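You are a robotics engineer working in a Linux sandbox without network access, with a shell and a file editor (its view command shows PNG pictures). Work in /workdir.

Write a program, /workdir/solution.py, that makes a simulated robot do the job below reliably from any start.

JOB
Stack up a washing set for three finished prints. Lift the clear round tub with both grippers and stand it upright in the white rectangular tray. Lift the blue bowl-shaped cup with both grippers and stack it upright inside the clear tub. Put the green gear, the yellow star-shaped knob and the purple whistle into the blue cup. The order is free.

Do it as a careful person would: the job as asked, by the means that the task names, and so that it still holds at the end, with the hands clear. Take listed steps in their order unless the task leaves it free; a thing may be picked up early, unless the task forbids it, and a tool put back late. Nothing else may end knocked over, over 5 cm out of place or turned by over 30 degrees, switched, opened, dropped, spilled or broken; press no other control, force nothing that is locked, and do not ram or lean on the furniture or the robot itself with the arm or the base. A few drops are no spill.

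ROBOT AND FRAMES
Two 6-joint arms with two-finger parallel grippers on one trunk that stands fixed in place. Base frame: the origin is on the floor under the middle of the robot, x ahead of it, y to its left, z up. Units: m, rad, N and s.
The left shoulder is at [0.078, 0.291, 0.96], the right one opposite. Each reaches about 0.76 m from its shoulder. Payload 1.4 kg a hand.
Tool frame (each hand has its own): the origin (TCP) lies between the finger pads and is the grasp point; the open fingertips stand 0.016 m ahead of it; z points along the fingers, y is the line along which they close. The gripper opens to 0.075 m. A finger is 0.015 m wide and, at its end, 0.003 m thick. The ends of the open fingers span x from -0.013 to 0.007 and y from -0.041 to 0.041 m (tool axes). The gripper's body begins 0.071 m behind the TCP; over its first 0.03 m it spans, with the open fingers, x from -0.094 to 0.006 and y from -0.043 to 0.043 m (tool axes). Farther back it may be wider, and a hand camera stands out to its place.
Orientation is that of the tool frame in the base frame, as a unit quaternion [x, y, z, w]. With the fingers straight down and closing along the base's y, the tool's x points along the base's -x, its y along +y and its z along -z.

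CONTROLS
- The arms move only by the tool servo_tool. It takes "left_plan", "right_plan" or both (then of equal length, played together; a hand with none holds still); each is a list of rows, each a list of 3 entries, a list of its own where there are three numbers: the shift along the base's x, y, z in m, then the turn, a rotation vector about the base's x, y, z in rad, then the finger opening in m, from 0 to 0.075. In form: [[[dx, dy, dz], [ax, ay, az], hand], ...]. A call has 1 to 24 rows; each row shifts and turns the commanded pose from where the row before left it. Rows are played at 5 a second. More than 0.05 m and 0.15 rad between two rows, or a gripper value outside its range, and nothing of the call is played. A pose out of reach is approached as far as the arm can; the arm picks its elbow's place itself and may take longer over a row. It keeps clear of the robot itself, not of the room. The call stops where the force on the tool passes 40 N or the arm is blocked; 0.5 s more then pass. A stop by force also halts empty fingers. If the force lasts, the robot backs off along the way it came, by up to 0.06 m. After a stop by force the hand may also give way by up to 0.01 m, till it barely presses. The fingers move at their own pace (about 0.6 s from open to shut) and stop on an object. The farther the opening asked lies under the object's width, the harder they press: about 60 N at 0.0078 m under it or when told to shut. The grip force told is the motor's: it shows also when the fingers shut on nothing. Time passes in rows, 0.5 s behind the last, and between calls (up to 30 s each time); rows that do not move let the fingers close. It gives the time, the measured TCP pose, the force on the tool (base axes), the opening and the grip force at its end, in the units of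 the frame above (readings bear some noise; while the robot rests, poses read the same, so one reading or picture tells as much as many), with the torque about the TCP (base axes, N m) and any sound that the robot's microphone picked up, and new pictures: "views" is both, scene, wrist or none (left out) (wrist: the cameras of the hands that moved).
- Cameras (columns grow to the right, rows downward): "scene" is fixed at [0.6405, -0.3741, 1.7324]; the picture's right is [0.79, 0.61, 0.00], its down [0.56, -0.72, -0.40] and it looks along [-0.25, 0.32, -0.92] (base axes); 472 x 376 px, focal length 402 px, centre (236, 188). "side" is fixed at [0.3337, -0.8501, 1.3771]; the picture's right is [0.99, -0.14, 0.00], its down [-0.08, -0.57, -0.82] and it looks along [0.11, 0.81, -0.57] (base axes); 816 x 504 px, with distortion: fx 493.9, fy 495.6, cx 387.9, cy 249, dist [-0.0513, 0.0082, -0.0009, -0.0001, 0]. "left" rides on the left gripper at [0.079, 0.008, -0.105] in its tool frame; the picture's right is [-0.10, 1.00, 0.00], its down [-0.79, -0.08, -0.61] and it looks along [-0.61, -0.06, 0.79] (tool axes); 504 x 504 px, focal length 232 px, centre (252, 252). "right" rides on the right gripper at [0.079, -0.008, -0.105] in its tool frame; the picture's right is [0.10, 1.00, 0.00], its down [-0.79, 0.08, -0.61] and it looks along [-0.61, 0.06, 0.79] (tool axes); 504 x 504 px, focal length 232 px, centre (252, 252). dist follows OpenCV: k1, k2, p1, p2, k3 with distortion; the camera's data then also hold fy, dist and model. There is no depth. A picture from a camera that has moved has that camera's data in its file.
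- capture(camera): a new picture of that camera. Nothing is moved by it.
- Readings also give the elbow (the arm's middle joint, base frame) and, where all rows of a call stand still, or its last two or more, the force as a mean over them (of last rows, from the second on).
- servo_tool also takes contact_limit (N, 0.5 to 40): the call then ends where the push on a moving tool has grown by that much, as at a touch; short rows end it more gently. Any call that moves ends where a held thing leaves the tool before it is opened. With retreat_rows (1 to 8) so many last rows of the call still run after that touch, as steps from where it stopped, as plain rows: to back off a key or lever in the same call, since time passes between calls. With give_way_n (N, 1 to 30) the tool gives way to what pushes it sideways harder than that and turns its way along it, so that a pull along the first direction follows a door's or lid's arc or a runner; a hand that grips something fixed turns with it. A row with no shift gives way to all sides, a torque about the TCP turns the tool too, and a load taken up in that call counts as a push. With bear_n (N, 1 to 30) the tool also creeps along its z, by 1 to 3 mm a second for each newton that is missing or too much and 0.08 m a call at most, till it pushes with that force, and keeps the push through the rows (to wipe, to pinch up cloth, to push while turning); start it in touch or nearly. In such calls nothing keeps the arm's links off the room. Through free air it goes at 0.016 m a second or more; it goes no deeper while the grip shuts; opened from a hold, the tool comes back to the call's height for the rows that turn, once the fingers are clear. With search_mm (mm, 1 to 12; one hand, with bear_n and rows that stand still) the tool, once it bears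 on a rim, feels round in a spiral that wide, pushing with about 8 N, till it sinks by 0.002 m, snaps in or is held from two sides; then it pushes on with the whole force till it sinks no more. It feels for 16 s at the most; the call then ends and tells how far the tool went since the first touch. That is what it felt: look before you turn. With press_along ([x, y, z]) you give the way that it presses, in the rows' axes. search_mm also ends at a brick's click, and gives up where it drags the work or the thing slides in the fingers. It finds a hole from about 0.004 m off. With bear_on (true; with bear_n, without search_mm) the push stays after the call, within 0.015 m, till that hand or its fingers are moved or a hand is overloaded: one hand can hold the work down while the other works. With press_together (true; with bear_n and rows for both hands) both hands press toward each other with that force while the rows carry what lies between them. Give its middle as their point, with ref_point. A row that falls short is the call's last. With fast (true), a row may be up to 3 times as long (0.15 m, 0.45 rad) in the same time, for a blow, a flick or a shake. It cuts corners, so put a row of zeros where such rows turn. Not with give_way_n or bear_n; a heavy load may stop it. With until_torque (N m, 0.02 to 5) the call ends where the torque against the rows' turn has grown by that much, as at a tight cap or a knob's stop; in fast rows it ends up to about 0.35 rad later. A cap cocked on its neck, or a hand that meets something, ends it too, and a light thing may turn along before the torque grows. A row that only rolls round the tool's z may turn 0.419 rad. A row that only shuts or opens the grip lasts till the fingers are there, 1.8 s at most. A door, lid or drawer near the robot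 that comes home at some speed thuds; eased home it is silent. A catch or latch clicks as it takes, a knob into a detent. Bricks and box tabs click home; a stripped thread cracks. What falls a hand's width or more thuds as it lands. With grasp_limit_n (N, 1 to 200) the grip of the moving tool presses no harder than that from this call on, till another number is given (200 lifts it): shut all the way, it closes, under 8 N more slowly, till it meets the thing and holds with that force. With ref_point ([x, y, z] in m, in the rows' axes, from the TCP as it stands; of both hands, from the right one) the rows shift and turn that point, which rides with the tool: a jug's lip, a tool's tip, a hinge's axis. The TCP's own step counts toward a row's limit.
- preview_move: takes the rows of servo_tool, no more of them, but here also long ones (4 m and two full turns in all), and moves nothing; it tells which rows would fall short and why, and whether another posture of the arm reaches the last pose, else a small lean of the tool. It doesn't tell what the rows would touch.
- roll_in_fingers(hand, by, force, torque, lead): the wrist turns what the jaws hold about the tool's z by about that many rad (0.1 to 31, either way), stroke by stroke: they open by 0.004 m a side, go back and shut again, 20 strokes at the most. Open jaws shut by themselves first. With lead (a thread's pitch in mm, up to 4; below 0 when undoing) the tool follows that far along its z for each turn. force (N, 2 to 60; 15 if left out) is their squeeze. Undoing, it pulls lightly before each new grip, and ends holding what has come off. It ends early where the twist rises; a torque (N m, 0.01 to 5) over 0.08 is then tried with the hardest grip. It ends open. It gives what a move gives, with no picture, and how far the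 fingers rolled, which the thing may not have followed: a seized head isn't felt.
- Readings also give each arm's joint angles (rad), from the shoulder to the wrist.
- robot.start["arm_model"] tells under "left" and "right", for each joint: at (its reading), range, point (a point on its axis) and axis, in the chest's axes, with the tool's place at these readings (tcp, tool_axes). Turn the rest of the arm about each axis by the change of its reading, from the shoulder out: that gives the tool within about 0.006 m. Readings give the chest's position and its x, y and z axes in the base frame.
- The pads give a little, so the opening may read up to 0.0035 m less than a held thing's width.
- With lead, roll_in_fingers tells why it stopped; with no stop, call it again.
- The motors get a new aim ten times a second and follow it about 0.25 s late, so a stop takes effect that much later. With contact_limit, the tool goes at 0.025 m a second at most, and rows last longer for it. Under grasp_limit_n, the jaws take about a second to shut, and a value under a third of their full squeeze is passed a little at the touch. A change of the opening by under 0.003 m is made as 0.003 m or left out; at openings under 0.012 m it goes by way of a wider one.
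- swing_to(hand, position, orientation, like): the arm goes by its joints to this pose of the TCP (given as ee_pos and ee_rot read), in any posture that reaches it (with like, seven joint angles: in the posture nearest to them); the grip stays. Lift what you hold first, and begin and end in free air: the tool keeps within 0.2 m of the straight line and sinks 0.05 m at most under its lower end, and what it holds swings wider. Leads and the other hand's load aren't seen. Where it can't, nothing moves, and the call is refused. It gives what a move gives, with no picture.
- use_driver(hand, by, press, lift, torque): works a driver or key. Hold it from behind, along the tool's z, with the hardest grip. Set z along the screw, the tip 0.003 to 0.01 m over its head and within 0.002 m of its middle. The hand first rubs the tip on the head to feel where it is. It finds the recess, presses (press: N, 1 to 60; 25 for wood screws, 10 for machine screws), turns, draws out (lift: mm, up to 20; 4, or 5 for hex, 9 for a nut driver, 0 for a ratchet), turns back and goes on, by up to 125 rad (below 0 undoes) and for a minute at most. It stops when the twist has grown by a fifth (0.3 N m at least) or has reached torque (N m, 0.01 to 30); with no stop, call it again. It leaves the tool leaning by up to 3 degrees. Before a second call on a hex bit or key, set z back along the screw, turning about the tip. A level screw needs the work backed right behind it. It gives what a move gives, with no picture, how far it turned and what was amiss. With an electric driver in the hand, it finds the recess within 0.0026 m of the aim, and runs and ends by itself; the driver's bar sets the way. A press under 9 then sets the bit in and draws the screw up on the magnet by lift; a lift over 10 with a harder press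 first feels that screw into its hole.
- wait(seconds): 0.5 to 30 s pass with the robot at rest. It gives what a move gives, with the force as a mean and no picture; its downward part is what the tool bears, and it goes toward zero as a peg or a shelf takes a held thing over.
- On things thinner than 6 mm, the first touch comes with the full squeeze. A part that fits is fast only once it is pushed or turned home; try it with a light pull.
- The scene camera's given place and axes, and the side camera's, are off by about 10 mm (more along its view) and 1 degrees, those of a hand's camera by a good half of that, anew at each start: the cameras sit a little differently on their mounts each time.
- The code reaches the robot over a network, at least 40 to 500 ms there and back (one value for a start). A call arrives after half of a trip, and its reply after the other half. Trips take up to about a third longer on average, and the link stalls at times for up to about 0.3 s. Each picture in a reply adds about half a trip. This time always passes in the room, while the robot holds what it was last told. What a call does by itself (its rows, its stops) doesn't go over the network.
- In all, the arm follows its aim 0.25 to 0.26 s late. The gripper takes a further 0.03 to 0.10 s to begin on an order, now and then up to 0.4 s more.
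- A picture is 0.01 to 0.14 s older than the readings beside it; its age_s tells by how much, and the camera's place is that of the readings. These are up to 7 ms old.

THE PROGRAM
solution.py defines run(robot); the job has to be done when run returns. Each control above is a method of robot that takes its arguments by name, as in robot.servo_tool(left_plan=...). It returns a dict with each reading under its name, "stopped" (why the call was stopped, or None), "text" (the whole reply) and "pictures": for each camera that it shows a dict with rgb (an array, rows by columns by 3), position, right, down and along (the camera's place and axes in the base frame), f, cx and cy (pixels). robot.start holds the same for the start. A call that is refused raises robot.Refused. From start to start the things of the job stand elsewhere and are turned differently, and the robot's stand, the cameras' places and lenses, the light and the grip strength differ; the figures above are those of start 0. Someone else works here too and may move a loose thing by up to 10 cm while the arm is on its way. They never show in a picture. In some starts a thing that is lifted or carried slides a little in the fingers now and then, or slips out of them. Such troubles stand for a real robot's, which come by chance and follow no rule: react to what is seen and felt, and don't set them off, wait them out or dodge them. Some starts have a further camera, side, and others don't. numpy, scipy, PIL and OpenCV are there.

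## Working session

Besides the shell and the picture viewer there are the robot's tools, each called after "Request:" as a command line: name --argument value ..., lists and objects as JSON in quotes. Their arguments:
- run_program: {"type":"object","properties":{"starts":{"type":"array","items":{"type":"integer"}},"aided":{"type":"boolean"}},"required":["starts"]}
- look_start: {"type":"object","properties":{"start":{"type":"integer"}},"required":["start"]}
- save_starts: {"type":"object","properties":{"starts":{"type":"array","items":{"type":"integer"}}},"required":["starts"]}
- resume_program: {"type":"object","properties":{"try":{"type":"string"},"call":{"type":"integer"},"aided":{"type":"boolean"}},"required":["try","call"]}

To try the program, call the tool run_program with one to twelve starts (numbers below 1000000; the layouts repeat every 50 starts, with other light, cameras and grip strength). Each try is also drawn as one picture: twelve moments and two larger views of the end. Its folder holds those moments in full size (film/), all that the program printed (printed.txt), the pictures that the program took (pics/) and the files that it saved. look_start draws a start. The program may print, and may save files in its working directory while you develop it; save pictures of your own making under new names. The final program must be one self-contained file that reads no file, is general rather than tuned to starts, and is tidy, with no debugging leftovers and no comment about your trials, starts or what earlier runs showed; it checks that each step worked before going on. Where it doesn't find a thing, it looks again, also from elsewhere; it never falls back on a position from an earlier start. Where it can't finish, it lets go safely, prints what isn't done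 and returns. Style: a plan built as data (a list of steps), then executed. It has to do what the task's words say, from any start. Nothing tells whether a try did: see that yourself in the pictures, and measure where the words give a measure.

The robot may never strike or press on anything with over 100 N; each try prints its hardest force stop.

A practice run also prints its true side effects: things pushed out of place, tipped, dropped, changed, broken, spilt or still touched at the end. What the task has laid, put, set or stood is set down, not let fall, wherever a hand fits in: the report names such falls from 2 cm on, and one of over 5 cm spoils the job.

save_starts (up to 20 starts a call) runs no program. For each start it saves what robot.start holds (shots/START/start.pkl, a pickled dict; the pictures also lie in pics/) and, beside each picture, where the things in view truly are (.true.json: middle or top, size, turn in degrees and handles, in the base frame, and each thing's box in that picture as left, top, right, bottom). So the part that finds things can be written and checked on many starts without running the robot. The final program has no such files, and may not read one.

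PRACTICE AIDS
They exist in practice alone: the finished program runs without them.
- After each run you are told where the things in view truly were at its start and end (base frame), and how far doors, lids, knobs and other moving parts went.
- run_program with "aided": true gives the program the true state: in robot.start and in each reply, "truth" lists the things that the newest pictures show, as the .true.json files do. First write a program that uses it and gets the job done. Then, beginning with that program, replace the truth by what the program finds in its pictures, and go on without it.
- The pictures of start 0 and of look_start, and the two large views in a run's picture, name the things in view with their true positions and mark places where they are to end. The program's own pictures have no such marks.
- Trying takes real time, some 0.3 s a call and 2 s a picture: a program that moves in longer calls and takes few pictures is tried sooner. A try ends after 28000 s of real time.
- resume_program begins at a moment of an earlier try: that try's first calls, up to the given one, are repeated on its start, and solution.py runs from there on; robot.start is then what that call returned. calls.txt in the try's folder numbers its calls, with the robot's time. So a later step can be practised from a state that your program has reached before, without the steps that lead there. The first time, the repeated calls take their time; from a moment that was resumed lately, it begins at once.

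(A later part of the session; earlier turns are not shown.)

```bash
cd /workdir && cat src/p4_planning.py
```

```text
# ---------------------------------------------------------------- planning a move
# A station is where a move has a thing: x, y and z of its foot, and the turn since it was gripped.

TEAMS = {"one": (("left",), ("right",)), "both": (("left", "right"),)}
HOVER = 0.06
CLUTTER_HEIGHT = 0.065
PINCH_OPENING, DROP_IN_OPENING = 0.028, 0.010
WRISTS_APART = 0.158
EASY_COST, SLIDE_COST, WORST_COST = 9.0, 4.0, 120.0


@dataclass(frozen=True)
class Vessel:
    """How a vessel is pinched, and what it takes in."""
    wall: float
    floor: float
    pinch_depth: float
    leans: tuple  # outward leans of a pinch, the wall's own slope first
    easy_reach: float  # from a shoulder, for putting something into it


VESSELS = {"cup": Vessel(0.002, 0.003, 0.011, deg([7, 12, 15]), 0.56),
           "tub": Vessel(0.002, 0.002, 0.017, deg([3, 7]), 0.58),
           "tray": Vessel(0.005, 0.003, 0.013, deg([0]), 0.68)}


@dataclass(frozen=True)
class Handle:
    """The part by which a print is taken, and how high it is set down on those before it."""
    middle: np.ndarray
    width: float
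    opening: float  # on the way down, so that the fingertips cannot pass what lies below the handle
    pile: float


HANDLES = {"gear": Handle(0.009 * UP, 0.018, 0.04, 0.0),
           "whistle": Handle(WHISTLE_BODY + 0.004 * UP, 0.024, 0.048, 0.016),
           "knob": Handle(0.015 * UP, 0.016, 0.033, 0.03)}


@dataclass(frozen=True)
class Grips:
    """Tool poses about a thing's foot, one or many, and how awkward each is."""
    offsets: np.ndarray
    axes: np.ndarray
    cost: np.ndarray

    def __getitem__(self, index):
        return Grips(self.offsets[index], self.axes[index], self.cost[index])

    def at(self, station):
        spin = about(2, station[..., 3])
        return station[..., :3] + (spin @ self.offsets[..., None])[..., 0], spin @ self.axes

    def points(self, station, opening):
        positions, axes = self.at(station)
        return positions[..., None, :] + hand_points(opening) @ np.swapaxes(axes, -1, -2)


@dataclass(frozen=True)
class Move:
    """A thing's way in the hands: carried with its foot at a height, or slid if that is None."""
    name: str
    grips: dict
    start: np.ndarray
    goal: np.ndarray
    height: float
    into: str
    cost: float

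    def poses(self, station):
        return {hand: grip.at(station) for hand, grip in self.grips.items()}

    def station(self, hand, position, axes):
        """Where the thing is when this hand holds it in that pose."""
        spin = turn_between(self.grips[hand].axes, axes)[2]
        return np.r_[position - about(2, spin) @ self.grips[hand].offsets, spin]


def raised(station, by):
    return station + [0, 0, by, 0]


def at_height(station, height):
    return raised(station, height - station[2])


def shortfall(value, wanted, unit):
    return (np.maximum(wanted - value, 0) / unit) ** 2


def combinations(*values):
    return [grid.ravel() for grid in np.meshgrid(*values, indexing="ij")]


def outside(name, place, points):
    """The level distance of points from a thing's outline, below zero within it."""
    offsets = points[..., :2] - place[:2]
    if name != "tray":
        return norm(offsets) - THINGS[name].radius
    excess = np.abs(offsets @ about(2, place[2])[:2, :2]) - TRAY_HALF
    return norm(np.maximum(excess, 0)) + np.minimum(excess.max(-1), 0)


def outline(name, place):
    """Points all round a thing, about its foot."""
    if name == "tray":
        return np.vstack([RIMS[name].points, THINGS[name].corners[:4]]) * [1, 1, 0] @ about(2, place[2]).T
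    return ring(THINGS[name].radius, 0, 20)


def approach_opening(name):
    return HANDLES[name].opening if name in HANDLES else PINCH_OPENING


def release_opening(name):
    return HANDLES[name].width + 0.008 if name in HANDLES else DROP_IN_OPENING if name == "cup" else PINCH_OPENING


def grips_at(corners, headings, tilts, leans, cost):
    """Grips that have the fingertips' lowest corner at these points."""
    axes = attitude(headings, tilts, leans)
    return Grips(corners - axes @ TIP_CORNER, axes, cost + ((tilts - deg(18)) / deg(25)) ** 2)


def print_grips(name, yaw):
    headings, tilts = combinations(deg(np.arange(-180, 180, 10)), deg(np.arange(5, 46, 5)))
    askew = wrap(headings - yaw, np.pi) if name == "whistle" else 0 * headings
    corners = about(2, yaw) @ HANDLES[name].middle - 0.007 * (1 - tilts / deg(45))[:, None] * level(headings)
    return grips_at(corners, headings, tilts, 0 * tilts, (askew / deg(25)) ** 2)[np.abs(askew) < deg(46)]


def pinches(name, points, headings, sides, tilts, leans, cost):
    """Grips on a wall at these points of its rim; a side of 1 has the vessel to the hand's right."""
    corners = points + VESSELS[name].pinch_depth * ((tilts / deg(51) - 0.73)[:, None] * level(headings) - UP)
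    return grips_at(corners, headings, tilts, -sides * leans, cost)


def round_pinches(name, sides, leans, skews=(0.0,)):
    """Grips along a round rim. A skewed one reaches farther, and draws the vessel in line as it shuts."""
    thing = THINGS[name]
    headings, sides, tilts, lean, skews = combinations(deg(np.arange(-90, 91, 7.5)), sides, deg(np.arange(10, 69, 5)),
                                                       leans, skews)
    points = (thing.radius - 0.0015) * level(headings + sides * (np.pi / 2 + skews)) + thing.height * UP
    return pinches(name, points, headings, sides, tilts, lean, ((lean - leans[0]) / deg(8)) ** 2 + (skews / deg(8)) ** 2)


def tray_pinches(yaw, pull):
    """Grips on the tray's walls; those are best that pull along a line through its middle."""
    rim = RIMS["tray"]
    index, sides, tilts = combinations(np.flatnonzero(np.arange(48) % 12 % 11), (-1, 1), deg(np.arange(5, 36, 10)))
    points, outward = (vectors[index] @ about(2, yaw).T for vectors in (rim.points, rim.outward))
    lever = dot(points, level(heading_of(pull) + np.pi / 2))
    return pinches("tray", points - VESSELS["tray"].wall / 2 * outward, heading_of(outward) - sides * np.pi / 2, sides,
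                   tilts, 0 * tilts, (lever / 0.04) ** 2)


def pair_costs(left, right):
    """For each two pinches on a round rim, how ill they suit each other."""
    wrists = [grips.offsets - grips.axes @ WRIST_TO_TCP for grips in (left, right)]
    apart = norm(wrists[0][:, None] - wrists[1])
    headings = [heading_of(np.cross(grips.axes[..., 1], UP)) for grips in (left, right)]
    toe_in = (headings[1] - headings[0][:, None]) / 2
    return np.where((apart > WRISTS_APART) & (toe_in > deg(7)) & (toe_in < deg(31)), (toe_in / deg(20)) ** 2, np.inf)


class Planner:
    """Finds moves among things that stand at these places."""

    def __init__(self, model, places):
        self.model, self.places = model, places

    def supposing(self, name, point):
        """The planner for the layout in which this thing, and all in it, stands at that point."""
        shift = np.r_[point[:2] - self.places[name][:2], 0]
        return Planner(self.model, self.places | {other: self.places[other] + shift for other in self.load(name)})

    def around(self, name, point):
        """The vessels in which this thing would stand at that point."""
        return [vessel for vessel in VESSELS if THINGS[vessel].radius > THINGS[name].radius
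                and outside(vessel, self.places[vessel], point) < -0.75 * THINGS[name].radius]

    def load(self, name):
        """This thing and those that stand in it."""
        return [name] + [other for other, place in self.places.items() if name in self.around(other, place)]

    def station(self, name, point, spin=0.0):
        return np.r_[point[:2], BENCH + sum(VESSELS[vessel].floor for vessel in self.around(name, point)), spin]

    def room(self, points, without):
        """The distance of points from the clutter and from all things but some."""
        heights = points[..., 2] - BENCH
        return np.min([np.maximum(self.model.bench.from_clutter(points), heights - CLUTTER_HEIGHT)]
                      + [np.maximum(outside(name, place, points), heights - THINGS[name].height)
                         for name, place in self.places.items() if name not in without], axis=0)

    def headroom(self, points, vessels):
        """How far a hand has to be raised for its points to clear these vessels' rims."""
        depths = [np.where(outside(name, self.places[name], points) < -VESSELS[name].wall, 0,
                           BENCH + THINGS[name].height - points[..., 2]) for name in vessels]
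        return np.max([0 * points[..., 2]] + depths, axis=(0, -1))

    def strain(self, hand, poses):
        """How near to its limits the arm comes in these poses."""
        q, slack = inverse(hand, *poses)
        q = q - self.model.joint_error(hand)
        margin = np.minimum(q - JOINT_MIN, JOINT_MAX - q).min(-1)
        cost = shortfall(slack, 0.025, 0.012) + shortfall(slack, 0.012, 0.004) + shortfall(margin, 0.2, 0.15)
        return np.where((slack > 0.003) & (q[..., 2] > FOREARM_BEND + deg(8)) & (margin > 0.04), cost, np.inf)

    def carrying_height(self, name, start, goal):
        way, near = np.linspace(start[:3], goal[:3], 12), 0.16 if name in PRINTS else THINGS[name].radius + 0.02
        heights = [THINGS[other].height for other, place in self.places.items()
                   if other not in self.load(name) and outside(other, place, way).min() < near]
        return BENCH + 0.022 + max(heights + [CLUTTER_HEIGHT * (self.model.bench.from_clutter(way).min() < near)])

    def rate(self, hand, grips, name, start, goal, height):
        """The cost of each grip for a move, and how far above its goal it has to let go."""
        if height is None:
            stations = np.linspace(start, goal, 4)
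            passed = [*stations, raised(start, HOVER), raised(goal, 0.03)]
        else:
            stations = [start, goal]
            passed = [*stations, raised(start, HOVER), at_height(start, height), at_height(goal, height)]
        cost, drop = grips.cost + sum(self.strain(hand, grips.at(station)) for station in passed), 0 * grips.cost
        able = np.isfinite(cost)
        if able.any():
            for station in stations:
                vessels = self.around(name, station)
                points = grips[able].points(station, approach_opening(name) if station is start else release_opening(name))
                without = vessels + ([name] if np.array_equal(station, start) else self.load(name))
                drop[able] = self.headroom(points, vessels)
                room = self.room(points, without).min(-1)
                cost[able] += np.where(room < -0.002, np.inf, shortfall(room, 0.014, 0.004))
                cost += (drop / (0.001 if station is start else 0.012)) ** 2 + np.maximum(drop - 0.015, 0) / 0.0007
        return cost, drop

    def best_move(self, name, grips, teams, start, goals, into=None, slide=False):
        """The cheapest move to one of the goals, by one of the teams of hands, or None."""
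        moves = []
        pairs = pair_costs(grips["left"], grips["right"]) if len(teams[0]) == 2 else 0.0
        for goal, team in itertools.product(goals, teams):
            height = None if slide else self.carrying_height(name, start, goal)
            costs, drops = zip(*(self.rate(hand, grips[hand], name, start, goal, height) for hand in team))
            total = sum(np.ix_(*costs)) + pairs + (goal[3] / deg(60)) ** 2
            chosen = np.unravel_index(total.argmin(), total.shape)
            moves.append(Move(name, {hand: grips[hand][index] for hand, index in zip(team, chosen)}, start,
                              raised(goal, max(drop[index] for drop, index in zip(drops, chosen))), height, into,
                              total.min()))
        return min((move for move in moves if move.cost < WORST_COST), key=lambda move: move.cost, default=None)

    def goals_in(self, name, into):
        """Stations for a thing in a vessel: a little off its middle may suit the hands better."""
        place = self.places[into]
        ahead = level(heading_of(place))
        shifts = {"cup": [0 * ahead, 0.004 * ahead], "tub": [0 * ahead, 0.005 * ahead, 0.01 * ahead],
                  "tray": np.array([-0.035, 0, 0.035])[:, None] * level(place[2])}[into]
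        spins = deg(np.arange(-90, 91, 22.5) if name in PRINTS else np.arange(-45, 31, 15))
        return [raised(self.station(name, foot(place) + shift, spin), HANDLES[name].pile if name in PRINTS else 0)
                for shift in shifts for spin in spins]

    def carry(self, name, into):
        """A print goes by one hand, the cup and the tub by both."""
        place = self.places[name]
        grips = {hand: print_grips(name, place[2]) if name in PRINTS else round_pinches(name, [side], VESSELS[name].leans)
                 for hand, side in SIDE.items()}
        return self.best_move(name, grips, teams_for(name), self.station(name, place), self.goals_in(name, into), into)

    def onward(self, move, station, into):
        """A new end for a carry that has got to this station: in a vessel, or with None on a free spot of the bench."""
        goals = self.goals_in(move.name, into) if into else self.free_spots(move.name, station)
        return self.best_move(move.name, {hand: grip[None] for hand, grip in move.grips.items()},
                              [tuple(move.grips)], station, goals, into)

    def free_spots(self, name, near):
        spots = bench_grid(0.02, BENCH).reshape(-1, 3)
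        spots = spots[(self.room(spots, self.load(name)) > THINGS[name].radius + 0.02) & self.well_on_bench(name, spots)]
        return [np.r_[spot, spin] for spot in spots[np.argsort(norm(spots - near[:3]))[:40]] for spin in (0, near[3])]

    def bring(self, name, point, spin=0.0):
        """One hand takes a thing to another point of the bench: a print is carried, a vessel slid."""
        place = self.places[name]
        grips = (print_grips(name, place[2]) if name in PRINTS
                 else tray_pinches(place[2], point[:2] - place[:2]) if name == "tray"
                 else round_pinches(name, (-1, 1), VESSELS[name].leans[:1], deg([0, 18, 33])))
        return self.best_move(name, dict.fromkeys(SIDE, grips), TEAMS["one"], self.station(name, place),
                              [self.station(name, point, spin)], slide=name in VESSELS)

    def sites(self, name, without):
        """Where a thing stands, and the points to which a straight way over the bench is free."""
        here = foot(self.places[name])
        if self.around(name, here):
            return here[None]
        grid = bench_grid(0.015, BENCH).reshape(-1, 3)
        grid = grid[self.well_on_bench(name, grid) & (grid[:, 0] > 0.42) & (norm(grid - here) > 0.025)
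                    & (np.max([reach(hand, grid) for hand in SIDE], axis=0) < 0.76)]
        ways = np.linspace(here, grid, 14)
        room = self.room(ways[:, :, None] + outline(name, self.places[name]), self.load(name) + without).min(-1)
        return np.vstack([here, grid[stays_clear(room, norm(ways - here))]])

    def well_on_bench(self, name, points):
        return self.model.bench.from_edge(points) > min(THINGS[name].radius + 0.025, 0.085)

    def arrangements(self, name, into):
        """Lists of slides after which the thing and the vessel are in easier reach, the most promising first."""
        def clear(start, end):
            """Whether the two keep apart as the one's offset from the other changes."""
            ways = np.linspace(start, end, 10)
            return stays_clear(outside(into, turned, ways) - THINGS[name].radius, norm(ways - ways[0]))

        turned = self.places[into] * [0, 0, 1]
        inner, outer = self.sites(name, [into])[:, None], self.sites(into, [name])[None]
        now, then = inner[:1] - outer[:, :1], inner - outer
        inner_first = clear(now, inner - outer[:, :1]) & clear(inner - outer[:, :1], then)
        outer_first = clear(now, inner[:1] - outer) & clear(inner[:1] - outer, then)
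        easy = VESSELS[into].easy_reach
        cost = np.min([sum(shortfall(easy - reach(hand, sites), 0, 0.04) for hand in team for sites in (inner, outer))
                       for team in teams_for(name)], axis=0)
        cost += shortfall(outside(into, turned, then) - THINGS[name].radius, 0.035, 0.012)
        for shift in (norm(inner - inner[:1]), norm(outer - outer[:, :1])):
            cost += (shift > 0) * (2.5 + 8 * shift)
        cost[~(inner_first | outer_first)] = np.inf
        while np.isfinite(cost.min()):
            row, column = np.unravel_index(cost.argmin(), cost.shape)
            slides = [(name, inner[row, 0])] * int(row > 0) + [(into, outer[0, column])] * int(column > 0)
            yield slides if inner_first[row, column] else slides[::-1]
            cost[(norm(inner - inner[row]) < 0.024) & (norm(outer - outer[:, column]) < 0.024)] = np.inf

    def sequences(self, name, into):
        """Feasible lists of moves: some slides, then the carry into the vessel."""
        for slides in itertools.islice(self.arrangements(name, into), 25):
            planner, moves = self, []
            for slid, point in slides:
                moves.append(planner.bring(slid, point))
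                planner = planner.supposing(slid, point)
            if slides and all(moves) and (carry := planner.carry(name, into)):
                yield moves + [carry]

    def next_move(self, name, into):
        """The carry into the vessel, or a slide that makes it easier; None if there is neither."""
        direct = self.carry(name, into)
        if direct and direct.cost < EASY_COST:
            return direct
        options = [[direct]] * bool(direct) + list(itertools.islice(self.sequences(name, into), 3))
        return min(options, key=lambda moves: sum(move.cost + SLIDE_COST for move in moves), default=[None])[0]


def teams_for(name):
    return TEAMS["one" if name in PRINTS else "both"]


def reach(hand, points):
    return norm((points - shoulder(hand))[..., :2])


def stays_clear(room, travelled):
    """Whether ways keep a margin to what is beside them, or gain it where they begin with less."""
    return (room >= np.minimum(0.014, room[0] - 0.002 + 0.15 * travelled)).all(0)
```

```bash
cd /workdir && cat src/p2_vision.py
```

```text
# ---------------------------------------------------------------- finding things in a picture

DIRECTIONS = level(np.arange(24) * np.pi / 12)[:, :2]
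WORKSPACE = np.array([[0.2, -0.7], [1.0, 0.7]])
CLUTTER_CELL = 0.004


@dataclass(frozen=True)
class Camera:
    position: np.ndarray
    axes: np.ndarray
    focal: float
    centre: np.ndarray

    @classmethod
    def of(cls, picture):
        axes = Rotation.from_matrix(np.c_[picture["right"], picture["down"], picture["along"]]).as_matrix()
        return cls(np.array(picture["position"], float), axes, picture["f"],
                   np.array([picture["cx"], picture["cy"]]) - 0.5)

    def nudged(self, error):
        return replace(self, position=self.position + error[:3], axes=turn(error[3:]) @ self.axes)

    def riding_on(self, position, axes):
        return replace(self, position=position + axes @ self.position, axes=axes @ self.axes)

    def depth(self, points):
        return (points - self.position) @ self.axes[:, 2]

    def project(self, points):
        seen = (points - self.position) @ self.axes
        return seen[..., :2] / np.maximum(seen[..., 2:], 1e-3) * self.focal + self.centre

    def on_plane(self, pixel, height):
        ray = self.axes @ np.r_[(pixel - self.centre) / self.focal, 1]
        return self.position + ray * (height - self.position[2]) / min(ray[2], -1e-3)

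    def blur(self, points):
        """How exactly, in pixels, a modelled outline can be expected to show at these points."""
        return np.hypot(1.0, 0.0009 * self.focal / np.maximum(self.depth(points), 0.03))


@dataclass(frozen=True)
class Colour:
    """A range of hues, the least saturations to try, and channel weights that set it off from the bench."""
    hues: tuple
    saturations: tuple
    weights: tuple


COLOURS = {
    "cup": Colour((195, 240), (0.22, 0.45), (-1, 0, 1)),
    "gear": Colour((105, 166), (0.15, 0.35), (-0.3, 1, -0.2)),
    "knob": Colour((38, 75), (0.1, 0.45), (0.5, 0.5, -0.6)),
    "whistle": Colour((255, 320), (0.15, 0.35), (0.5, -1, 0.5)),
}
FLOOR_HUES = (10, 50)


def sample(image, pixels, outside):
    return map_coordinates(image, [pixels[..., 1], pixels[..., 0]], order=1, cval=outside)


def fill_hull(mask, pixels):
    cv2.fillConvexPoly(mask, cv2.convexHull(np.clip(pixels, -5000, 5000).astype(np.int32)), 1)


def hull_area(pixels):
    return cv2.contourArea(cv2.convexHull(pixels.astype(np.float32)))


def cover_arm(mask, camera, hand, q, opening):
    """Mark the pixels that this arm may hide."""
    position, axes, joints, _ = arm_chain(hand, q)
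    for part in gripper_parts(opening):
        points = position + part @ axes.T
        if camera.depth(points).min() > 0.02:
            fill_hull(mask, camera.project(points))
    motor, lens = position + axes @ [-0.044, 0, -0.12], position + axes @ HAND_CAMERA
    links = [*zip(joints, joints[1:], (0.05, 0.065, 0.06)), (joints[-1], motor, 0.04), (motor, lens, 0.02)]
    for start, end, radius in links:
        centres = np.linspace(start, end, 12)
        for pixel, depth in zip(camera.project(centres), camera.depth(centres)):
            if depth > 1.5 * radius:
                cv2.circle(mask, tuple(pixel.astype(int).tolist()), int(radius * camera.focal / depth), 1, -1)


class Picture:
    """A white-balanced picture, and which of its pixels the robot or what it holds may hide."""

    def __init__(self, rgb, hidden):
        self.rgb = rgb.astype(np.float32)
        low, high = self.rgb.min(2), self.rgb.max(2)
        grey = self.rgb[(low > 0.72 * high) & (high > 25) & (high < 150)].sum(0) + 1
        gain = 1 + (grey.mean() / grey - 1) * np.clip((255 - high[..., None]) / 40, 0, 1)
        self.rgb *= gain
        self.hsv = cv2.cvtColor(cv2.GaussianBlur(self.rgb, (0, 0), 0.8) / 255, cv2.COLOR_RGB2HSV)
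        self.light = np.log(cv2.GaussianBlur(self.rgb.mean(2), (0, 0), 0.6) + 15)
        self.hidden = cv2.dilate(np.pad(hidden[1:-1, 1:-1], 1, constant_values=1), np.ones((5, 5))).astype(np.float32)

    def shows(self, pixels):
        return sample(self.hidden, pixels, 1) < 0.5

    def within(self, hues, saturation):
        hue = self.hsv[..., 0]
        return np.uint8((hue > hues[0]) & (hue < hues[1]) & (self.hsv[..., 1] > saturation) & (self.hsv[..., 2] > 0.11))

    def patches(self, name):
        """The outlines of the patches that have this thing's colour, to a quarter of a pixel."""
        strength = self.rgb @ np.float32(COLOURS[name].weights)
        for saturation in COLOURS[name].saturations:
            _, labels, boxes, _ = cv2.connectedComponentsWithStats(self.within(COLOURS[name].hues, saturation))
            for label in np.flatnonzero(boxes[1:, 4] >= 20) + 1:
                corner = np.maximum(boxes[label, :2] - 5, 0)
                end = boxes[label, :2] + boxes[label, 2:4] + 5
                window = np.s_[corner[1]:end[1], corner[0]:end[0]]
                own = np.uint8(labels[window] == label)
                near = cv2.dilate(own, np.ones((3, 3))) > 0
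                if near.all():
                    continue
                excess = np.maximum(strength[window] - np.median(strength[window][~near]), 0) * near
                peak = np.maximum(cv2.dilate(cv2.blur(excess, (2, 2)), np.ones((5, 5))), 8)
                share = np.maximum(excess / peak, cv2.erode(own, np.ones((3, 3))))
                fine = np.uint8(cv2.resize(share, None, fx=4, fy=4) > 0.5)
                outlines = cv2.findContours(fine, cv2.RETR_EXTERNAL, cv2.CHAIN_APPROX_SIMPLE)[0]
                if outlines:
                    yield (max(outlines, key=cv2.contourArea)[:, 0] + 0.5) / 4 - 0.5 + corner


@dataclass(frozen=True)
class Sighting:
    """A thing in a picture: its place, and its misfits as a function of camera and place."""
    place: np.ndarray
    misfit: callable
    quality: float


def agreement(residuals, expected, oversize=0.0):
    """1 if as many outline points as expected fit exactly, but for a common oversize; 0 if none fits."""
    return np.exp(-(residuals - np.clip(np.median(residuals), -oversize, oversize)) ** 2).sum() / expected


def match_patch(picture, camera, name, outline):
    """The thing's best fit to the extents of a colour patch, or None if it cannot be this thing."""
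    thing = THINGS[name]
    centre = camera.on_plane((outline.min(0) + outline.max(0)) / 2, BENCH + thing.height / 2)
    if (centre[:2] < WORKSPACE[0]).any() or (centre[:2] > WORKSPACE[1]).any():
        return None
    if not 0.35 < hull_area(outline) / hull_area(camera.project(thing.corners + foot(centre))) < 1.7:
        return None
    extents = outline @ DIRECTIONS.T
    shown = picture.shows(outline[extents.argmax(0)])
    if shown.sum() < 11:
        return None
    directions, extents, blur = DIRECTIONS[shown], extents.max(0)[shown], camera.blur(centre)
    blur *= max(1, (thing.radius / 0.025) ** 0.5)

    def misfit(lens, place):
        return ((lens.project(placed(thing.corners, place)) @ directions.T).max(0) - extents) / blur

    def refined(start, scales):
        place, _, residuals = fit(lambda place: misfit(camera, place), start, np.diag([0.05, 0.05, 0.3]) ** 2,
                                  scales=scales)
        return Sighting(place, misfit, agreement(residuals, max(len(residuals), 15), 0.5))

    rough = min((refined(np.r_[centre[:2], yaw], (30, 6)) for yaw in thing.yaws),
                key=lambda found: loss(misfit(camera, found.place)))
    return refined(rough.place, (3, 1.5, 1.5))


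def cup_mouth(picture, camera, place):
    """The pixels that look into a cup at this place."""
    mouth, rim = np.zeros(picture.light.shape, np.uint8), foot(place) + ring(THINGS["cup"].radius, THINGS["cup"].height)
    if camera.depth(rim).min() > 0.02:
        fill_hull(mouth, camera.project(rim))
    return mouth


def share_in_cup(picture, camera, place, name):
    """The share of the cup's mouth that has this print's colour."""
    mouth = cup_mouth(picture, camera, place)
    coloured = picture.within(COLOURS[name].hues, 0.25) * mouth * (picture.hidden == 0)
    return cv2.morphologyEx(np.uint8(coloured), cv2.MORPH_OPEN, np.ones((3, 3))).sum() / max(mouth.sum(), 400)


def strongest(picture, pixels, normals, reach, respond, length=0.0):
    """Where along its normal each pixel meets the strongest response, and that response.

    With a length, a response has to last for that many pixels along the outline.
    """
    offsets = np.arange(-reach, reach + 0.1, 0.25)
    aside = np.unique(np.linspace(-length, length, 5) / 2)[:, None, None, None] * (normals[:, None, ::-1] * [1, -1])
    along = pixels[:, None] + offsets[:, None] * normals[:, None] + aside
    responses = respond(lambda shift: sample(picture.light, along + (shift * normals.T).T[:, None], 0))
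    responses = (responses.min(0) + np.median(responses, axis=0)) / 2
    best = responses.argmax(1)
    inner = (best > 0) & (best < len(offsets) - 1)
    return pixels + offsets[best, None] * normals, responses.max(1) * inner


def normals_of(pixels, ahead, beside):
    """Unit normals to an outline, given pixels ahead on it and pixels to the side that they are to face."""
    normals = (ahead - pixels)[:, ::-1] * [1, -1]
    return normals * (np.sign(dot(normals, beside - pixels)) / (norm(normals) + 1e-9))[:, None]


@dataclass(frozen=True)
class Rim:
    """Points on a rim, the outward direction at each, and how it stands out across its width."""
    points: np.ndarray
    outward: np.ndarray
    respond: callable
    coarseness: float
    evenness: float  # the share of the best response that counts as the rim's
    skirt: float  # how far below the rim the outline runs where the outer wall shows


def tray_rim():
    outward = level(np.repeat(np.arange(4) * np.pi / 2, 12))
    along = np.tile(np.linspace(-0.9, 0.9, 12), 4)[:, None] * np.cross(UP, outward)
    return (outward + along) * np.r_[TRAY_HALF, 0] + 0.04 * UP, outward


def bright_line(light):
    return light(0) - np.maximum(light(1), light(-1) - 0.03)


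def drop_in_light(light):
    return (light(-0.6) - light(0.6)) / 7


RIMS = {"tub": Rim(ring(0.059, 0.0895), ring(1.0, 0.0), bright_line, coarseness=1, evenness=0.0, skirt=0.0),
        "tray": Rim(*tray_rim(), drop_in_light, coarseness=2, evenness=0.4, skirt=0.04)}


def trace_rim(picture, camera, name, place, share=0.5):
    """Fit a rim near this place, or return None; for full quality that share of it has to show."""
    def misfit(lens, at):
        return (dot(lens.project(placed(edge, at)) - met, normals) / blur)[good]

    def lifted(by):
        return replace(camera, position=camera.position + by * UP)

    rim, guess = RIMS[name], np.r_[place, 0]
    faces_camera = dot(rim.outward @ about(2, place[2]).T, camera.position - placed(rim.points, place)) > 0
    edge = rim.points - rim.skirt * faces_camera[:, None] * UP
    for slack in (0.008 * rim.coarseness, 0.005, 0.003):
        points = placed(edge, guess)
        pixels, ahead, beside = (lifted(guess[3]).project(placed(edge + 0.002 * way, guess))
                                 for way in (0, np.cross(UP, rim.outward), rim.outward))
        normals = normals_of(pixels, ahead, beside)
        scales = camera.focal / np.maximum(camera.depth(points), 0.06)
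        width, scale = np.maximum(1.5, 0.0018 * scales), np.median(scales)
        met, response = strongest(picture, pixels, normals, 1 + slack * scale,
                                  lambda light: rim.respond(lambda shift: light(shift * width)), 3 + 0.005 * scale)
        shown = picture.shows(pixels) & picture.shows(met)
        good = shown & (response > max(0.02, rim.evenness * np.quantile(response * shown, 0.9)))
        blur = camera.blur(points) * rim.coarseness
        if good.sum() < 10:
            return None
        guess, _, residuals = fit(lambda at: misfit(lifted(at[3]), at), guess * [1, 1, 1, 0],
                                  np.diag([0.01, 0.01, 0.1, 0.002]) ** 2, guess, scales=(3, 2, 1.5))
    return Sighting(guess[:3], misfit, agreement(1.4 * residuals, max(shown.sum(), share * len(edge)), 1.0))


def bench_grid(step, height):
    x, y = (np.arange(low, high, step) for low, high in WORKSPACE.T)
    return np.stack(np.broadcast_arrays(x[:, None], y, height), -1)


def likely_rims(picture, camera, name):
    """The few places anywhere on the bench where this rim shows best."""
    def at(offset):
        row, column = np.rint(offset[:2] / step).astype(int) + 45
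        return light[row:row + grid.shape[0], column:column + grid.shape[1]]

    def score(yaw):
        points, outward = (vectors @ about(2, yaw).T for vectors in (rim.points, rim.outward))
        return sum(np.fmax(np.minimum(rim.respond(lambda shift: at(point + 2.5 * step * shift * way)), 0.08), 0)
                   for point, way in zip(points, outward))

    rim = RIMS[name]
    step, yaws = 0.002 * rim.coarseness, np.arange(0, THINGS[name].period, deg(5))
    grid = bench_grid(step, BENCH + rim.points[0, 2])
    pixels = camera.project(grid)
    light = np.pad(np.where(picture.shows(pixels), sample(picture.light, pixels, 0), np.nan), 45,
                   constant_values=np.nan).astype(np.float32)
    scores = np.array([score(yaw) for yaw in yaws])
    best = scores.max(0)
    peaks = np.argwhere(best == cv2.dilate(best, np.ones((9, 9))))
    peaks = peaks[np.argsort(-best[tuple(peaks.T)])[:3]]
    return [np.r_[grid[row, column, :2], yaws[scores[:, row, column].argmax()]] for row, column in peaks]


@dataclass(frozen=True)
class Bench:
    """The bench's front edge, and for each cell the distance to the nearest thing that has no part in the job."""
    inward: np.ndarray
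    edge: float
    clutter: np.ndarray

    def from_edge(self, points):
        return points @ self.inward - self.edge

    def from_clutter(self, points):
        cells = np.clip(((points[..., :2] - WORKSPACE[0]) / CLUTTER_CELL).astype(int), 0,
                        np.array(self.clutter.shape) - 1)
        return self.clutter[cells[..., 0], cells[..., 1]]


def find_edge(picture, camera, places):
    """The line that best parts the wooden floor from the bench, a little before the nearest thing."""
    cells = bench_grid(CLUTTER_CELL, BENCH)
    cells = cells[picture.shows(camera.project(cells))]
    floor = sample(picture.within(FLOOR_HUES, 0.12), camera.project(cells), 0) - 0.4
    lines = []
    for inward in level(deg(np.arange(-70, 71))):
        nearest = min(foot(place) @ inward for place in places.values())
        rows = np.clip((cells @ inward - nearest + 0.15) / 0.002, 0, 75).astype(int)
        votes = np.cumsum(np.bincount(rows, floor, 76))[:75]
        lines.append((votes.max(), inward, nearest - 0.148 + 0.002 * votes.argmax()))
    votes, inward, edge = max(lines, key=lambda line: line[0])
    return (inward, edge) if votes > 50 else (level(0.0), min(place[0] for place in places.values()))


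def map_bench(picture, camera, places):
    """Clutter is coloured, or has edges that are lighter than the bench, which shadows have not."""
    inward, edge = find_edge(picture, camera, places)
    ground = np.log(cv2.medianBlur(np.uint8(np.minimum(picture.rgb.mean(2), 255)), 41) + 15.0)
    darkest = np.maximum(cv2.erode(picture.light, np.ones((3, 3))), ground - 0.1)
    busy = np.uint8((cv2.dilate(picture.light, np.ones((3, 3))) - darkest > 0.33) | (picture.hsv[..., 1] > 0.25))
    ours = np.zeros_like(busy)
    for name, place in places.items():
        fill_hull(ours, camera.project(placed(THINGS[name].corners, place)))
    busy[(cv2.dilate(ours, np.ones((9, 9))) > 0) | (cv2.dilate(picture.hidden, np.ones((9, 9))) > 0)] = 0
    grid = bench_grid(CLUTTER_CELL, BENCH + 0.01)
    cells = np.uint8(sample(busy, camera.project(grid), 0) * (grid @ inward > edge + 0.02))
    _, labels, boxes, _ = cv2.connectedComponentsWithStats(cv2.morphologyEx(cells, cv2.MORPH_CLOSE, np.ones((3, 3))))
    clear = (labels == 0) | (boxes[labels, 4] <= 8)
    return Bench(inward, edge, np.minimum(cv2.distanceTransform(np.uint8(clear), cv2.DIST_L2, 5) * CLUTTER_CELL, 1))


def fit_mount(picture, mount, opening):
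    """A hand camera's true place in the tool frame, from its dark fingers before a lighter ground."""
    z = np.linspace(-0.04, 0.012, 24)
    points, ahead, beside = [], [], []
    for side in (-1, 1):
        for edge, facing in ((1, side), (2, -side)):
            points.append(finger_edges(side, opening, z)[edge])
            ahead.append(finger_edges(side, opening, z + 0.002)[edge])
            beside.append(points[-1] + [0, 0.002 * facing, 0])
        points.append(np.tile([0.005, side * (opening / 2 + 0.001), FINGER_TIP], (4, 1)))
        ahead.append(points[-1] + [0, 0.002, 0])
        beside.append(points[-1] + [0, 0, 0.002])
    points, ahead, beside = np.vstack(points), np.vstack(ahead), np.vstack(beside)
    error, spread = np.zeros(6), np.diag([0.006] * 3 + [deg(0.35)] * 3) ** 2
    for reach in (26, 16, 10, 6, 3, 2):
        camera = mount.nudged(error)
        pixels = camera.project(points)
        normals = normals_of(pixels, camera.project(ahead), camera.project(beside))
        met, response = strongest(picture, pixels, normals, reach,
                                  lambda light: (np.exp(light(0.75)) - np.exp(light(-0.75))) / np.exp(light(-3)))
        good = response > 0.25
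        error, _, residuals = fit(lambda e: dot(mount.nudged(e).project(points) - met, normals)[good],
                                  np.zeros(6), spread, error, scales=[max(0.5, reach / 5)] * 3)
    return mount.nudged(error), agreement(residuals, len(points))
```

```bash
cd /workdir && cat src/p3_model.py src/p5_motion.py dev/rec.py
```

```text
# ---------------------------------------------------------------- what the robot believes

PLAUSIBLE, CERTAIN = 0.5, 0.68  # the quality of a sighting where a thing is expected, and elsewhere
FARTHEST_MOVE = 0.17
JOINT_OFFSET = deg([1.0, 2.0, 3.0, 3.0, 2.5, 3.0])
JOINT_PLAY = deg([0.1, 0.17, 0.17, 0.25, 0.25, 0.25])  # the part of the offsets that changes with posture
UNPLACED = np.diag([0.1, 0.1, 1.0]) ** 2
CREEP = np.diag([0.001, 0.001, 0.01]) ** 2  # between two sightings, so that an old view never outweighs a new one


class Model:
    """A Kalman filter over the scene camera's error, the joints' offsets and the things' places."""

    def __init__(self, start):
        sizes = {"scene": 6, **{key: 6 for hand in SIDE for key in (hand, hand + " play")}, **dict.fromkeys(THINGS, 3)}
        ends = np.cumsum(list(sizes.values()))
        self.slots = {key: slice(end - sizes[key], end) for key, end in zip(sizes, ends)}
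        self.mean = np.zeros(ends[-1])
        self.covariance = np.diag(np.concatenate([[0.01, 0.01, 0.014], deg([0.7] * 3), *[JOINT_OFFSET, JOINT_PLAY] * 2,
                                                  *[np.sqrt(np.diag(UNPLACED))] * len(THINGS)]) ** 2)
        self.scene = Camera.of(start["pictures"]["scene"])
        self.mounts, self.posture = {}, {}
        for hand in SIDE:
            self.posture[hand] = np.delete(start[hand + "_joint angles"], 2)
            position, axes = forward(hand, self.posture[hand])
            self.mounts[hand] = Camera.of(start["pictures"][hand]).riding_on(-axes.T @ position, axes.T)
            self.expect_true_fingertips(hand)
        self.known = set()
        self.bench = Bench(level(0.0), WORKSPACE[0, 0], np.ones((1, 1)))

    def expect_true_fingertips(self, hand):
        """The offsets turn the hand by degrees, yet move its fingertips by millimetres only."""
        q = inverse(hand, np.array([0.42, 0.2 * SIDE[hand], 0.85]), attitude(0.0, deg(12)))[0]
        slopes = (forward(hand, q + 1e-5 * np.eye(6))[0] - forward(hand, q)[0]).T / 1e-5 @ self.selector(hand)
        shared = self.covariance @ slopes.T
        self.covariance -= shared @ np.linalg.solve(slopes @ shared + 0.0035 ** 2 * np.eye(3), shared.T)

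    def selector(self, key):
        """The matrix that takes a camera's error, or a thing's place, from the state."""
        rows = np.eye(len(self.mean))
        return rows[self.slots[key]] + (rows[self.slots[key + " play"]] if key in SIDE else 0)

    def joint_error(self, hand):
        return self.mean[self.slots[hand]] + self.mean[self.slots[hand + " play"]]

    def place(self, name):
        return self.mean[self.slots[name]].copy()

    def camera(self, source, error=None):
        error = self.selector(source) @ self.mean if error is None else error
        if source == "scene":
            return self.scene.nudged(error)
        return self.mounts[source].riding_on(*forward(source, self.posture[source] + error))

    def relocate(self, name, place):
        """Forget where a thing was: it is now somewhere about this place."""
        slot = self.slots[name]
        self.mean[slot] = place
        self.covariance[slot, :] = self.covariance[:, slot] = 0
        self.covariance[slot, slot] = UNPLACED
        self.known.add(name)

    def forget(self, name):
        self.known.discard(name)

    def take_posture(self, hand, joints):
        """What was learned about the joints' play fades as the arm goes elsewhere."""
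        kept, slot = np.exp(-norm(joints - self.posture[hand]) / 0.8), self.slots[hand + " play"]
        self.posture[hand] = joints
        self.mean[slot] *= kept
        self.covariance[slot, :] *= kept
        self.covariance[:, slot] *= kept
        self.covariance[slot, slot] += (1 - kept ** 2) * np.diag(JOINT_PLAY ** 2)

    def weigh(self, source, sightings):
        """The state and its covariance after these sightings, and how surprising they were."""
        select = np.vstack([self.selector(key) for key in (source, *sightings)])
        mean, covariance = select @ self.mean, select @ self.covariance @ select.T

        def misfit(estimate):
            camera = self.camera(source, estimate[:6])
            parts = [sighting.misfit(camera, place)
                     for sighting, place in zip(sightings.values(), estimate[6:].reshape(-1, 3))]
            # In the coarse scene picture an outline's size tells nothing about its distance.
            return np.concatenate([part - part.mean() * (source == "scene") for part in parts])

        start = np.concatenate([mean[:6], *[sighting.place for sighting in sightings.values()]])
        periods = np.array([THINGS[name].period for name in sightings])
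        start[8::3] = mean[8::3] + wrap(start[8::3] - mean[8::3], periods)
        estimate, spread, residuals = fit(misfit, mean, covariance, start, scales=(30, 8, 3, 1.5, 1.5))
        information = np.linalg.inv(covariance)
        gain = self.covariance @ select.T @ information
        surprise = (estimate - mean) @ information @ (estimate - mean) + loss(residuals) - loss(misfit(start))
        return self.mean + gain @ (estimate - mean), self.covariance - gain @ (covariance - spread) @ gain.T, surprise

    def update(self, source, sightings):
        """Take sightings in and return those accepted; a thing that clearly shows elsewhere has been moved."""
        steady = {name: sighting for name, sighting in sightings.items() if name in self.known}
        for name in steady:
            self.covariance[self.slots[name], self.slots[name]] += CREEP
        while steady and self.weigh(source, steady)[2] > 20 + 6 * len(steady):
            def surprise_without(name):
                others = {other: sighting for other, sighting in steady.items() if other != name}
                return self.weigh(source, others)[2] if others else 0

            del steady[min(steady, key=surprise_without)]
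        fresh = {name: sighting for name, sighting in sightings.items()
                 if name not in steady and sighting.quality > CERTAIN}
        for name, sighting in fresh.items():
            self.relocate(name, sighting.place)
        accepted = steady | fresh
        if accepted:
            self.mean, self.covariance, _ = self.weigh(source, accepted)
        return set(accepted)

    def observe(self, source, picture, wanted, sought):
        """Find the wanted things in a picture and learn from them; returns the names of those found.

        A rim is only traced where it is expected, unless it is among those sought.
        """
        def best(name, candidates):
            credible = [found for found in candidates if found and found.quality > PLAUSIBLE
                        and (source == "scene" or camera.depth(foot(found.place)) < 0.5)
                        and (name not in self.known or norm((found.place - self.place(name))[:2]) < FARTHEST_MOVE)
                        and self.bench.from_clutter(found.place) > 0]
            return {name: max(credible, key=lambda found: found.quality)} if credible else {}

        def patch(name, outlines):
            return best(name, [match_patch(picture, camera, name, outline) for outline in outlines if name in wanted])

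        camera = self.camera(source)
        patches = patch("cup", picture.patches("cup"))
        mouth = cup_mouth(picture, camera, patches["cup"].place if patches else self.place("cup"))
        for name in PRINTS:
            patches |= patch(name, [outline for outline in picture.patches(name) if sample(mouth, outline, 0).mean() < 0.5])
        found = self.update(source, patches)

        camera, rims = self.camera(source), {}
        for name in RIMS:
            if name in wanted:
                traces = [trace_rim(picture, camera, name, self.place(name))] if name in self.known else []
                if name in sought and not any(trace and trace.quality > CERTAIN for trace in traces):
                    traces += [trace_rim(picture, camera, name, place, 0.7) for place in likely_rims(picture, camera, name)]
                rims |= best(name, traces)
        return found | self.update(source, rims)


# ---------------------------------------------------------------- moving the arms

JOINT_TRAIL = np.array([3.5, 13.0, 4.5, 3.5, 6.0, 6.0]) * 1e-3  # what friction holds each joint back by
TRAVEL_HEIGHT = BENCH + 0.12


class Setback(Exception):
    """A step did not go as planned; the robot looks again and makes a new attempt."""


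def eased(count):
    """Fractions of a way that begin and end slowly."""
    t = np.linspace(0, 1, count + 1)
    return 0.4 * t + 0.6 * t * t * (3 - 2 * t)


class Arms:
    """Moves the hands through true poses; the model tells how the joint readings are off."""

    def __init__(self, robot, model):
        self.robot, self.model = robot, model
        self.reading = robot.start
        self.aim = {hand: self.read_pose(hand) for hand in SIDE}
        self.opening = {hand: FULL_GAP for hand in SIDE}
        self.adrift = set()  # hands whose commanded pose may not be the aim kept here

    def read_joints(self, hand):
        return np.delete(self.reading[hand + "_joint angles"], 2)

    def read_pose(self, hand):
        return (np.array(self.reading[hand + "_ee_pos"]),
                Rotation.from_quat(self.reading[hand + "_ee_rot"]).as_matrix())

    def gap(self, hand):
        return self.reading[hand + "_finger_gap"]

    def squeezes(self, hand):
        return self.reading[hand + "_grasp_force"] > 3

    def joints(self, hand):
        return self.read_joints(hand) + self.model.joint_error(hand)

    def pose(self, hand):
        return forward(hand, self.joints(hand))

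    def play(self, commands, rest=1, **options):
        """Play one commanded pose a row for each hand, then rows at rest."""
        count = max(len(poses) for poses in commands.values()) + rest
        for first in range(0, count, 24):
            plans = {}
            for hand, poses in commands.items():
                rows = plans[hand + "_plan"] = []
                for index in range(first, min(first + 24, count)):
                    pose = poses[index] if index < len(poses) else self.aim[hand]
                    rows.append([(pose[0] - self.aim[hand][0]).tolist(),
                                 turn_between(self.aim[hand][1], pose[1]).tolist(), float(self.opening[hand])])
                    self.aim[hand] = pose
            self.reading = self.robot.servo_tool(views="none", **plans, **options)
            if self.reading["stopped"] or "out of reach" in self.reading["text"]:
                self.adrift.update(commands)
            if self.reading["stopped"]:
                self.aim.update({hand: self.read_pose(hand) for hand in commands})
                raise Setback(self.reading["stopped"])

    def realign(self, hand):
        """In free air, make the commanded pose the aim again."""
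        if hand in self.adrift:
            position, axes = self.aim[hand]
            self.reading = self.robot.swing_to(hand=hand, position=position.tolist(),
                                               orientation=Rotation.from_matrix(axes).as_quat().tolist(),
                                               like=self.reading[hand + "_joint angles"])
            self.adrift.remove(hand)

    def follow(self, ways, pace, **options):
        """Follow ways, functions from 0..1 to true joint angles, at about this many metres a row."""
        def size(start, end):
            return max(norm(end[0] - start[0]) / 0.045, norm(turn_between(start[1], end[1])) / 0.135)

        def commands(hand, t):
            q = ways[hand](t) - self.model.joint_error(hand)
            lead = JOINT_TRAIL * np.tanh(np.diff(q, axis=0) / np.diff(t)[:, None] / 0.004)
            poses = [self.aim[hand]]
            for pose in zip(*forward(hand, q[1:] + lead)):
                parts = int(size(poses[-1], pose)) + 1
                poses += list(zip(*between(poses[-1], pose, np.arange(1, parts + 1) / parts)))
            return poses[1:]

        samples = [forward(hand, way(eased(20))) for hand, way in ways.items()]
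        longest = max(max(norm(np.diff(positions, axis=0)).max(), norm(turn_between(axes[:-1], axes[1:])).max() / 3.5)
                      for positions, axes in samples)
        t = eased(int(20 * longest / pace) + 1)
        self.play({hand: commands(hand, t) for hand in ways}, **options)

    def swing(self, goals, pace=0.035, **options):
        """Go to true joint angles, evenly in the joints."""
        def way(hand):
            start = self.joints(hand)
            return lambda t: start + t[:, None] * (goals[hand] - start)

        self.follow({hand: way(hand) for hand in goals}, pace, **options)

    def trace(self, ways, pace, **options):
        """Follow ways of true poses."""
        def way(hand):
            return lambda t: inverse(hand, *ways[hand](t))[0]

        self.follow({hand: way(hand) for hand in ways}, pace, **options)

    def line(self, goals, pace=0.015, **options):
        """Go straight to true poses."""
        def way(hand):
            start = self.pose(hand)
            return lambda t: between(start, goals[hand], t)

        self.trace({hand: way(hand) for hand in goals}, pace, **options)

    def travel(self, goals):
        """Go to true poses by a way over all that stands on the bench."""
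        def vertically(ends):
            ends = {hand: end for hand, end in ends.items() if norm(end[0] - self.pose(hand)[0]) > 0.008}
            if ends:
                self.line(ends, pace=0.025)

        vertically({hand: self.aloft(hand, self.pose(hand)) for hand in goals})
        self.swing({hand: inverse(hand, *self.aloft(hand, goal))[0] for hand, goal in goals.items()})
        vertically(goals)

    def rise(self, hands, by):
        self.line({hand: (self.pose(hand)[0] + by * UP, self.pose(hand)[1]) for hand in hands}, pace=0.008)

    def aloft(self, hand, pose):
        """The pose over this one in which the hand is clear of all things, drawn back if the arm is too short."""
        position, axes = pose
        position = position + UP * max(0, TRAVEL_HEIGHT - (position + hand_points(FULL_GAP) @ axes.T)[:, 2].min())
        slack = inverse(hand, position, axes)[1]
        return position - level(heading_of(position - shoulder(hand))) * max(0, 0.018 - slack), axes

    def settle(self, goals, within=0.0022, rounds=3):
        """Take out what friction and sag leave between the hands and their goals."""
        for _ in range(rounds):
            commands = {}
            for hand, goal in goals.items():
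                if within < norm(goal[0] - self.pose(hand)[0]) < 0.02:
                    q = self.read_joints(hand)
                    miss = inverse(hand, *goal)[0] - self.joints(hand)
                    lead = inverse(hand, *self.aim[hand])[0] - q
                    taut = lead * np.sign(miss) > 0.5 * JOINT_TRAIL
                    lead = np.where(taut, lead, 0.8 * JOINT_TRAIL * np.tanh(miss / 0.002))
                    commands[hand] = list(zip(*between(self.aim[hand], forward(hand, q + miss + lead), eased(2)[1:])))
            if not commands:
                break
            self.play(commands, rest=0)

    def grip(self, openings, **options):
        self.opening.update(openings)
        self.play({hand: [] for hand in openings}, rest=3, **options)




# ---- dev only
import pickle, time as _time
np.set_printoptions(precision=3,suppress=True,linewidth=170)
class Rec:
    def __init__(s,robot): s.r=robot; s.start=robot.start; s.Refused=robot.Refused; s.log=[('start',{},s.slim(robot.start))]
    def slim(s,r):
        r=dict(r); r['pictures']={c:{k:v for k,v in p.items() if k!='rgb'} for c,p in r.get('pictures',{}).items()}; return r
    def note(s,tag,**kw): s.log.append(('note:'+tag,kw,{}))
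    def __getattr__(s,n):
        def f(**kw):
            r=getattr(s.r,n)(**kw); s.log.append((n,kw,s.slim(r))); return r
        return f
def _desc(m):
    g=[]
    for h,G in m.grips.items():
        hd=heading_of(np.cross(G.axes[:,1],UP)); R=about(2,-hd)@G.axes
        g.append(f'{h[0]} h{np.degrees(hd):.0f} t{np.degrees(np.arcsin(R[0,2])):.0f} l{np.degrees(np.arcsin(R[2,1])):.0f}')
    return f"{'slide' if m.height is None else 'carry'} {m.name} {m.start[:2]}->{m.goal[:2]} z{(m.goal[2]-.75)*1000:.0f} T{np.degrees(m.goal[3]):.0f} {g} c{m.cost:.1f}"
_R=None
def _wrap(cls,name,before=None,after=None):
    f=getattr(cls,name)
    def g(s,*a,**k):
        if before: before(s,*a,**k)
        r=f(s,*a,**k)
        if after: after(s,r,*a,**k)
        return r
    setattr(cls,name,g)
_wrap(Job,'perform',lambda s,m:m and _R.note('move',text=_desc(m),name=m.name))
_wrap(Job,'let_go',lambda s,m,*a:(_R.note('release',name=m.name,hands=list(m.grips)),_PEEK and _R.capture(camera='scene'),_PEEK and _R.note('peek')))
_wrap(Job,'record',lambda s,m:setattr(s,'_ld',s.planner.load(m.name)),lambda s,r,m:_R.note('record',places={n:s.model.place(n) for n in s._ld if n in s.model.known},forgot=[n for n in s._ld if n not in s.model.known],name=m.name))
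_wrap(Job,'settle',None,lambda s,r,m,*a,**k:_R.note('settled',name=m.name,miss=r,within=k['within']))
_wrap(Job,'take',None,lambda s,r,m:_R.note('taken',name=m.name,miss=[p[0]-s.arms.pose(h)[0] for h,p in m.poses(m.start).items()],gap=[s.arms.gap(h) for h in m.grips]))
_wrap(Job,'survey',lambda s,*a:_R.note('survey'))
_wrap(Job,'confirm',lambda s,n,*a:_R.note('confirm',name=n))
_wrap(Model,'observe',None,lambda s,r,src,pic,w,so:_R.note('seen',src=src,found=sorted(r),wanted=sorted(w),sought=sorted(so),places={n:s.place(n) for n in s.known},mean=s.mean.copy(),mounts={h:(m.position,m.axes) for h,m in s.mounts.items()},hidden=np.packbits(pic.hidden>0)))
_wrap(Setback,'__init__',lambda s,why:_R.note('setback',why=why))
_PEEK=False
_run=run
def run(robot):
    global _R,_PEEK
    _R=Rec(robot); t=_time.process_time(); _PEEK='truth' in robot.start
    try: _run(_R)
    finally:
        pickle.dump(_R.log,open('log.pkl','wb')); print('cpu %.0f'%(_time.process_time()-t))
```

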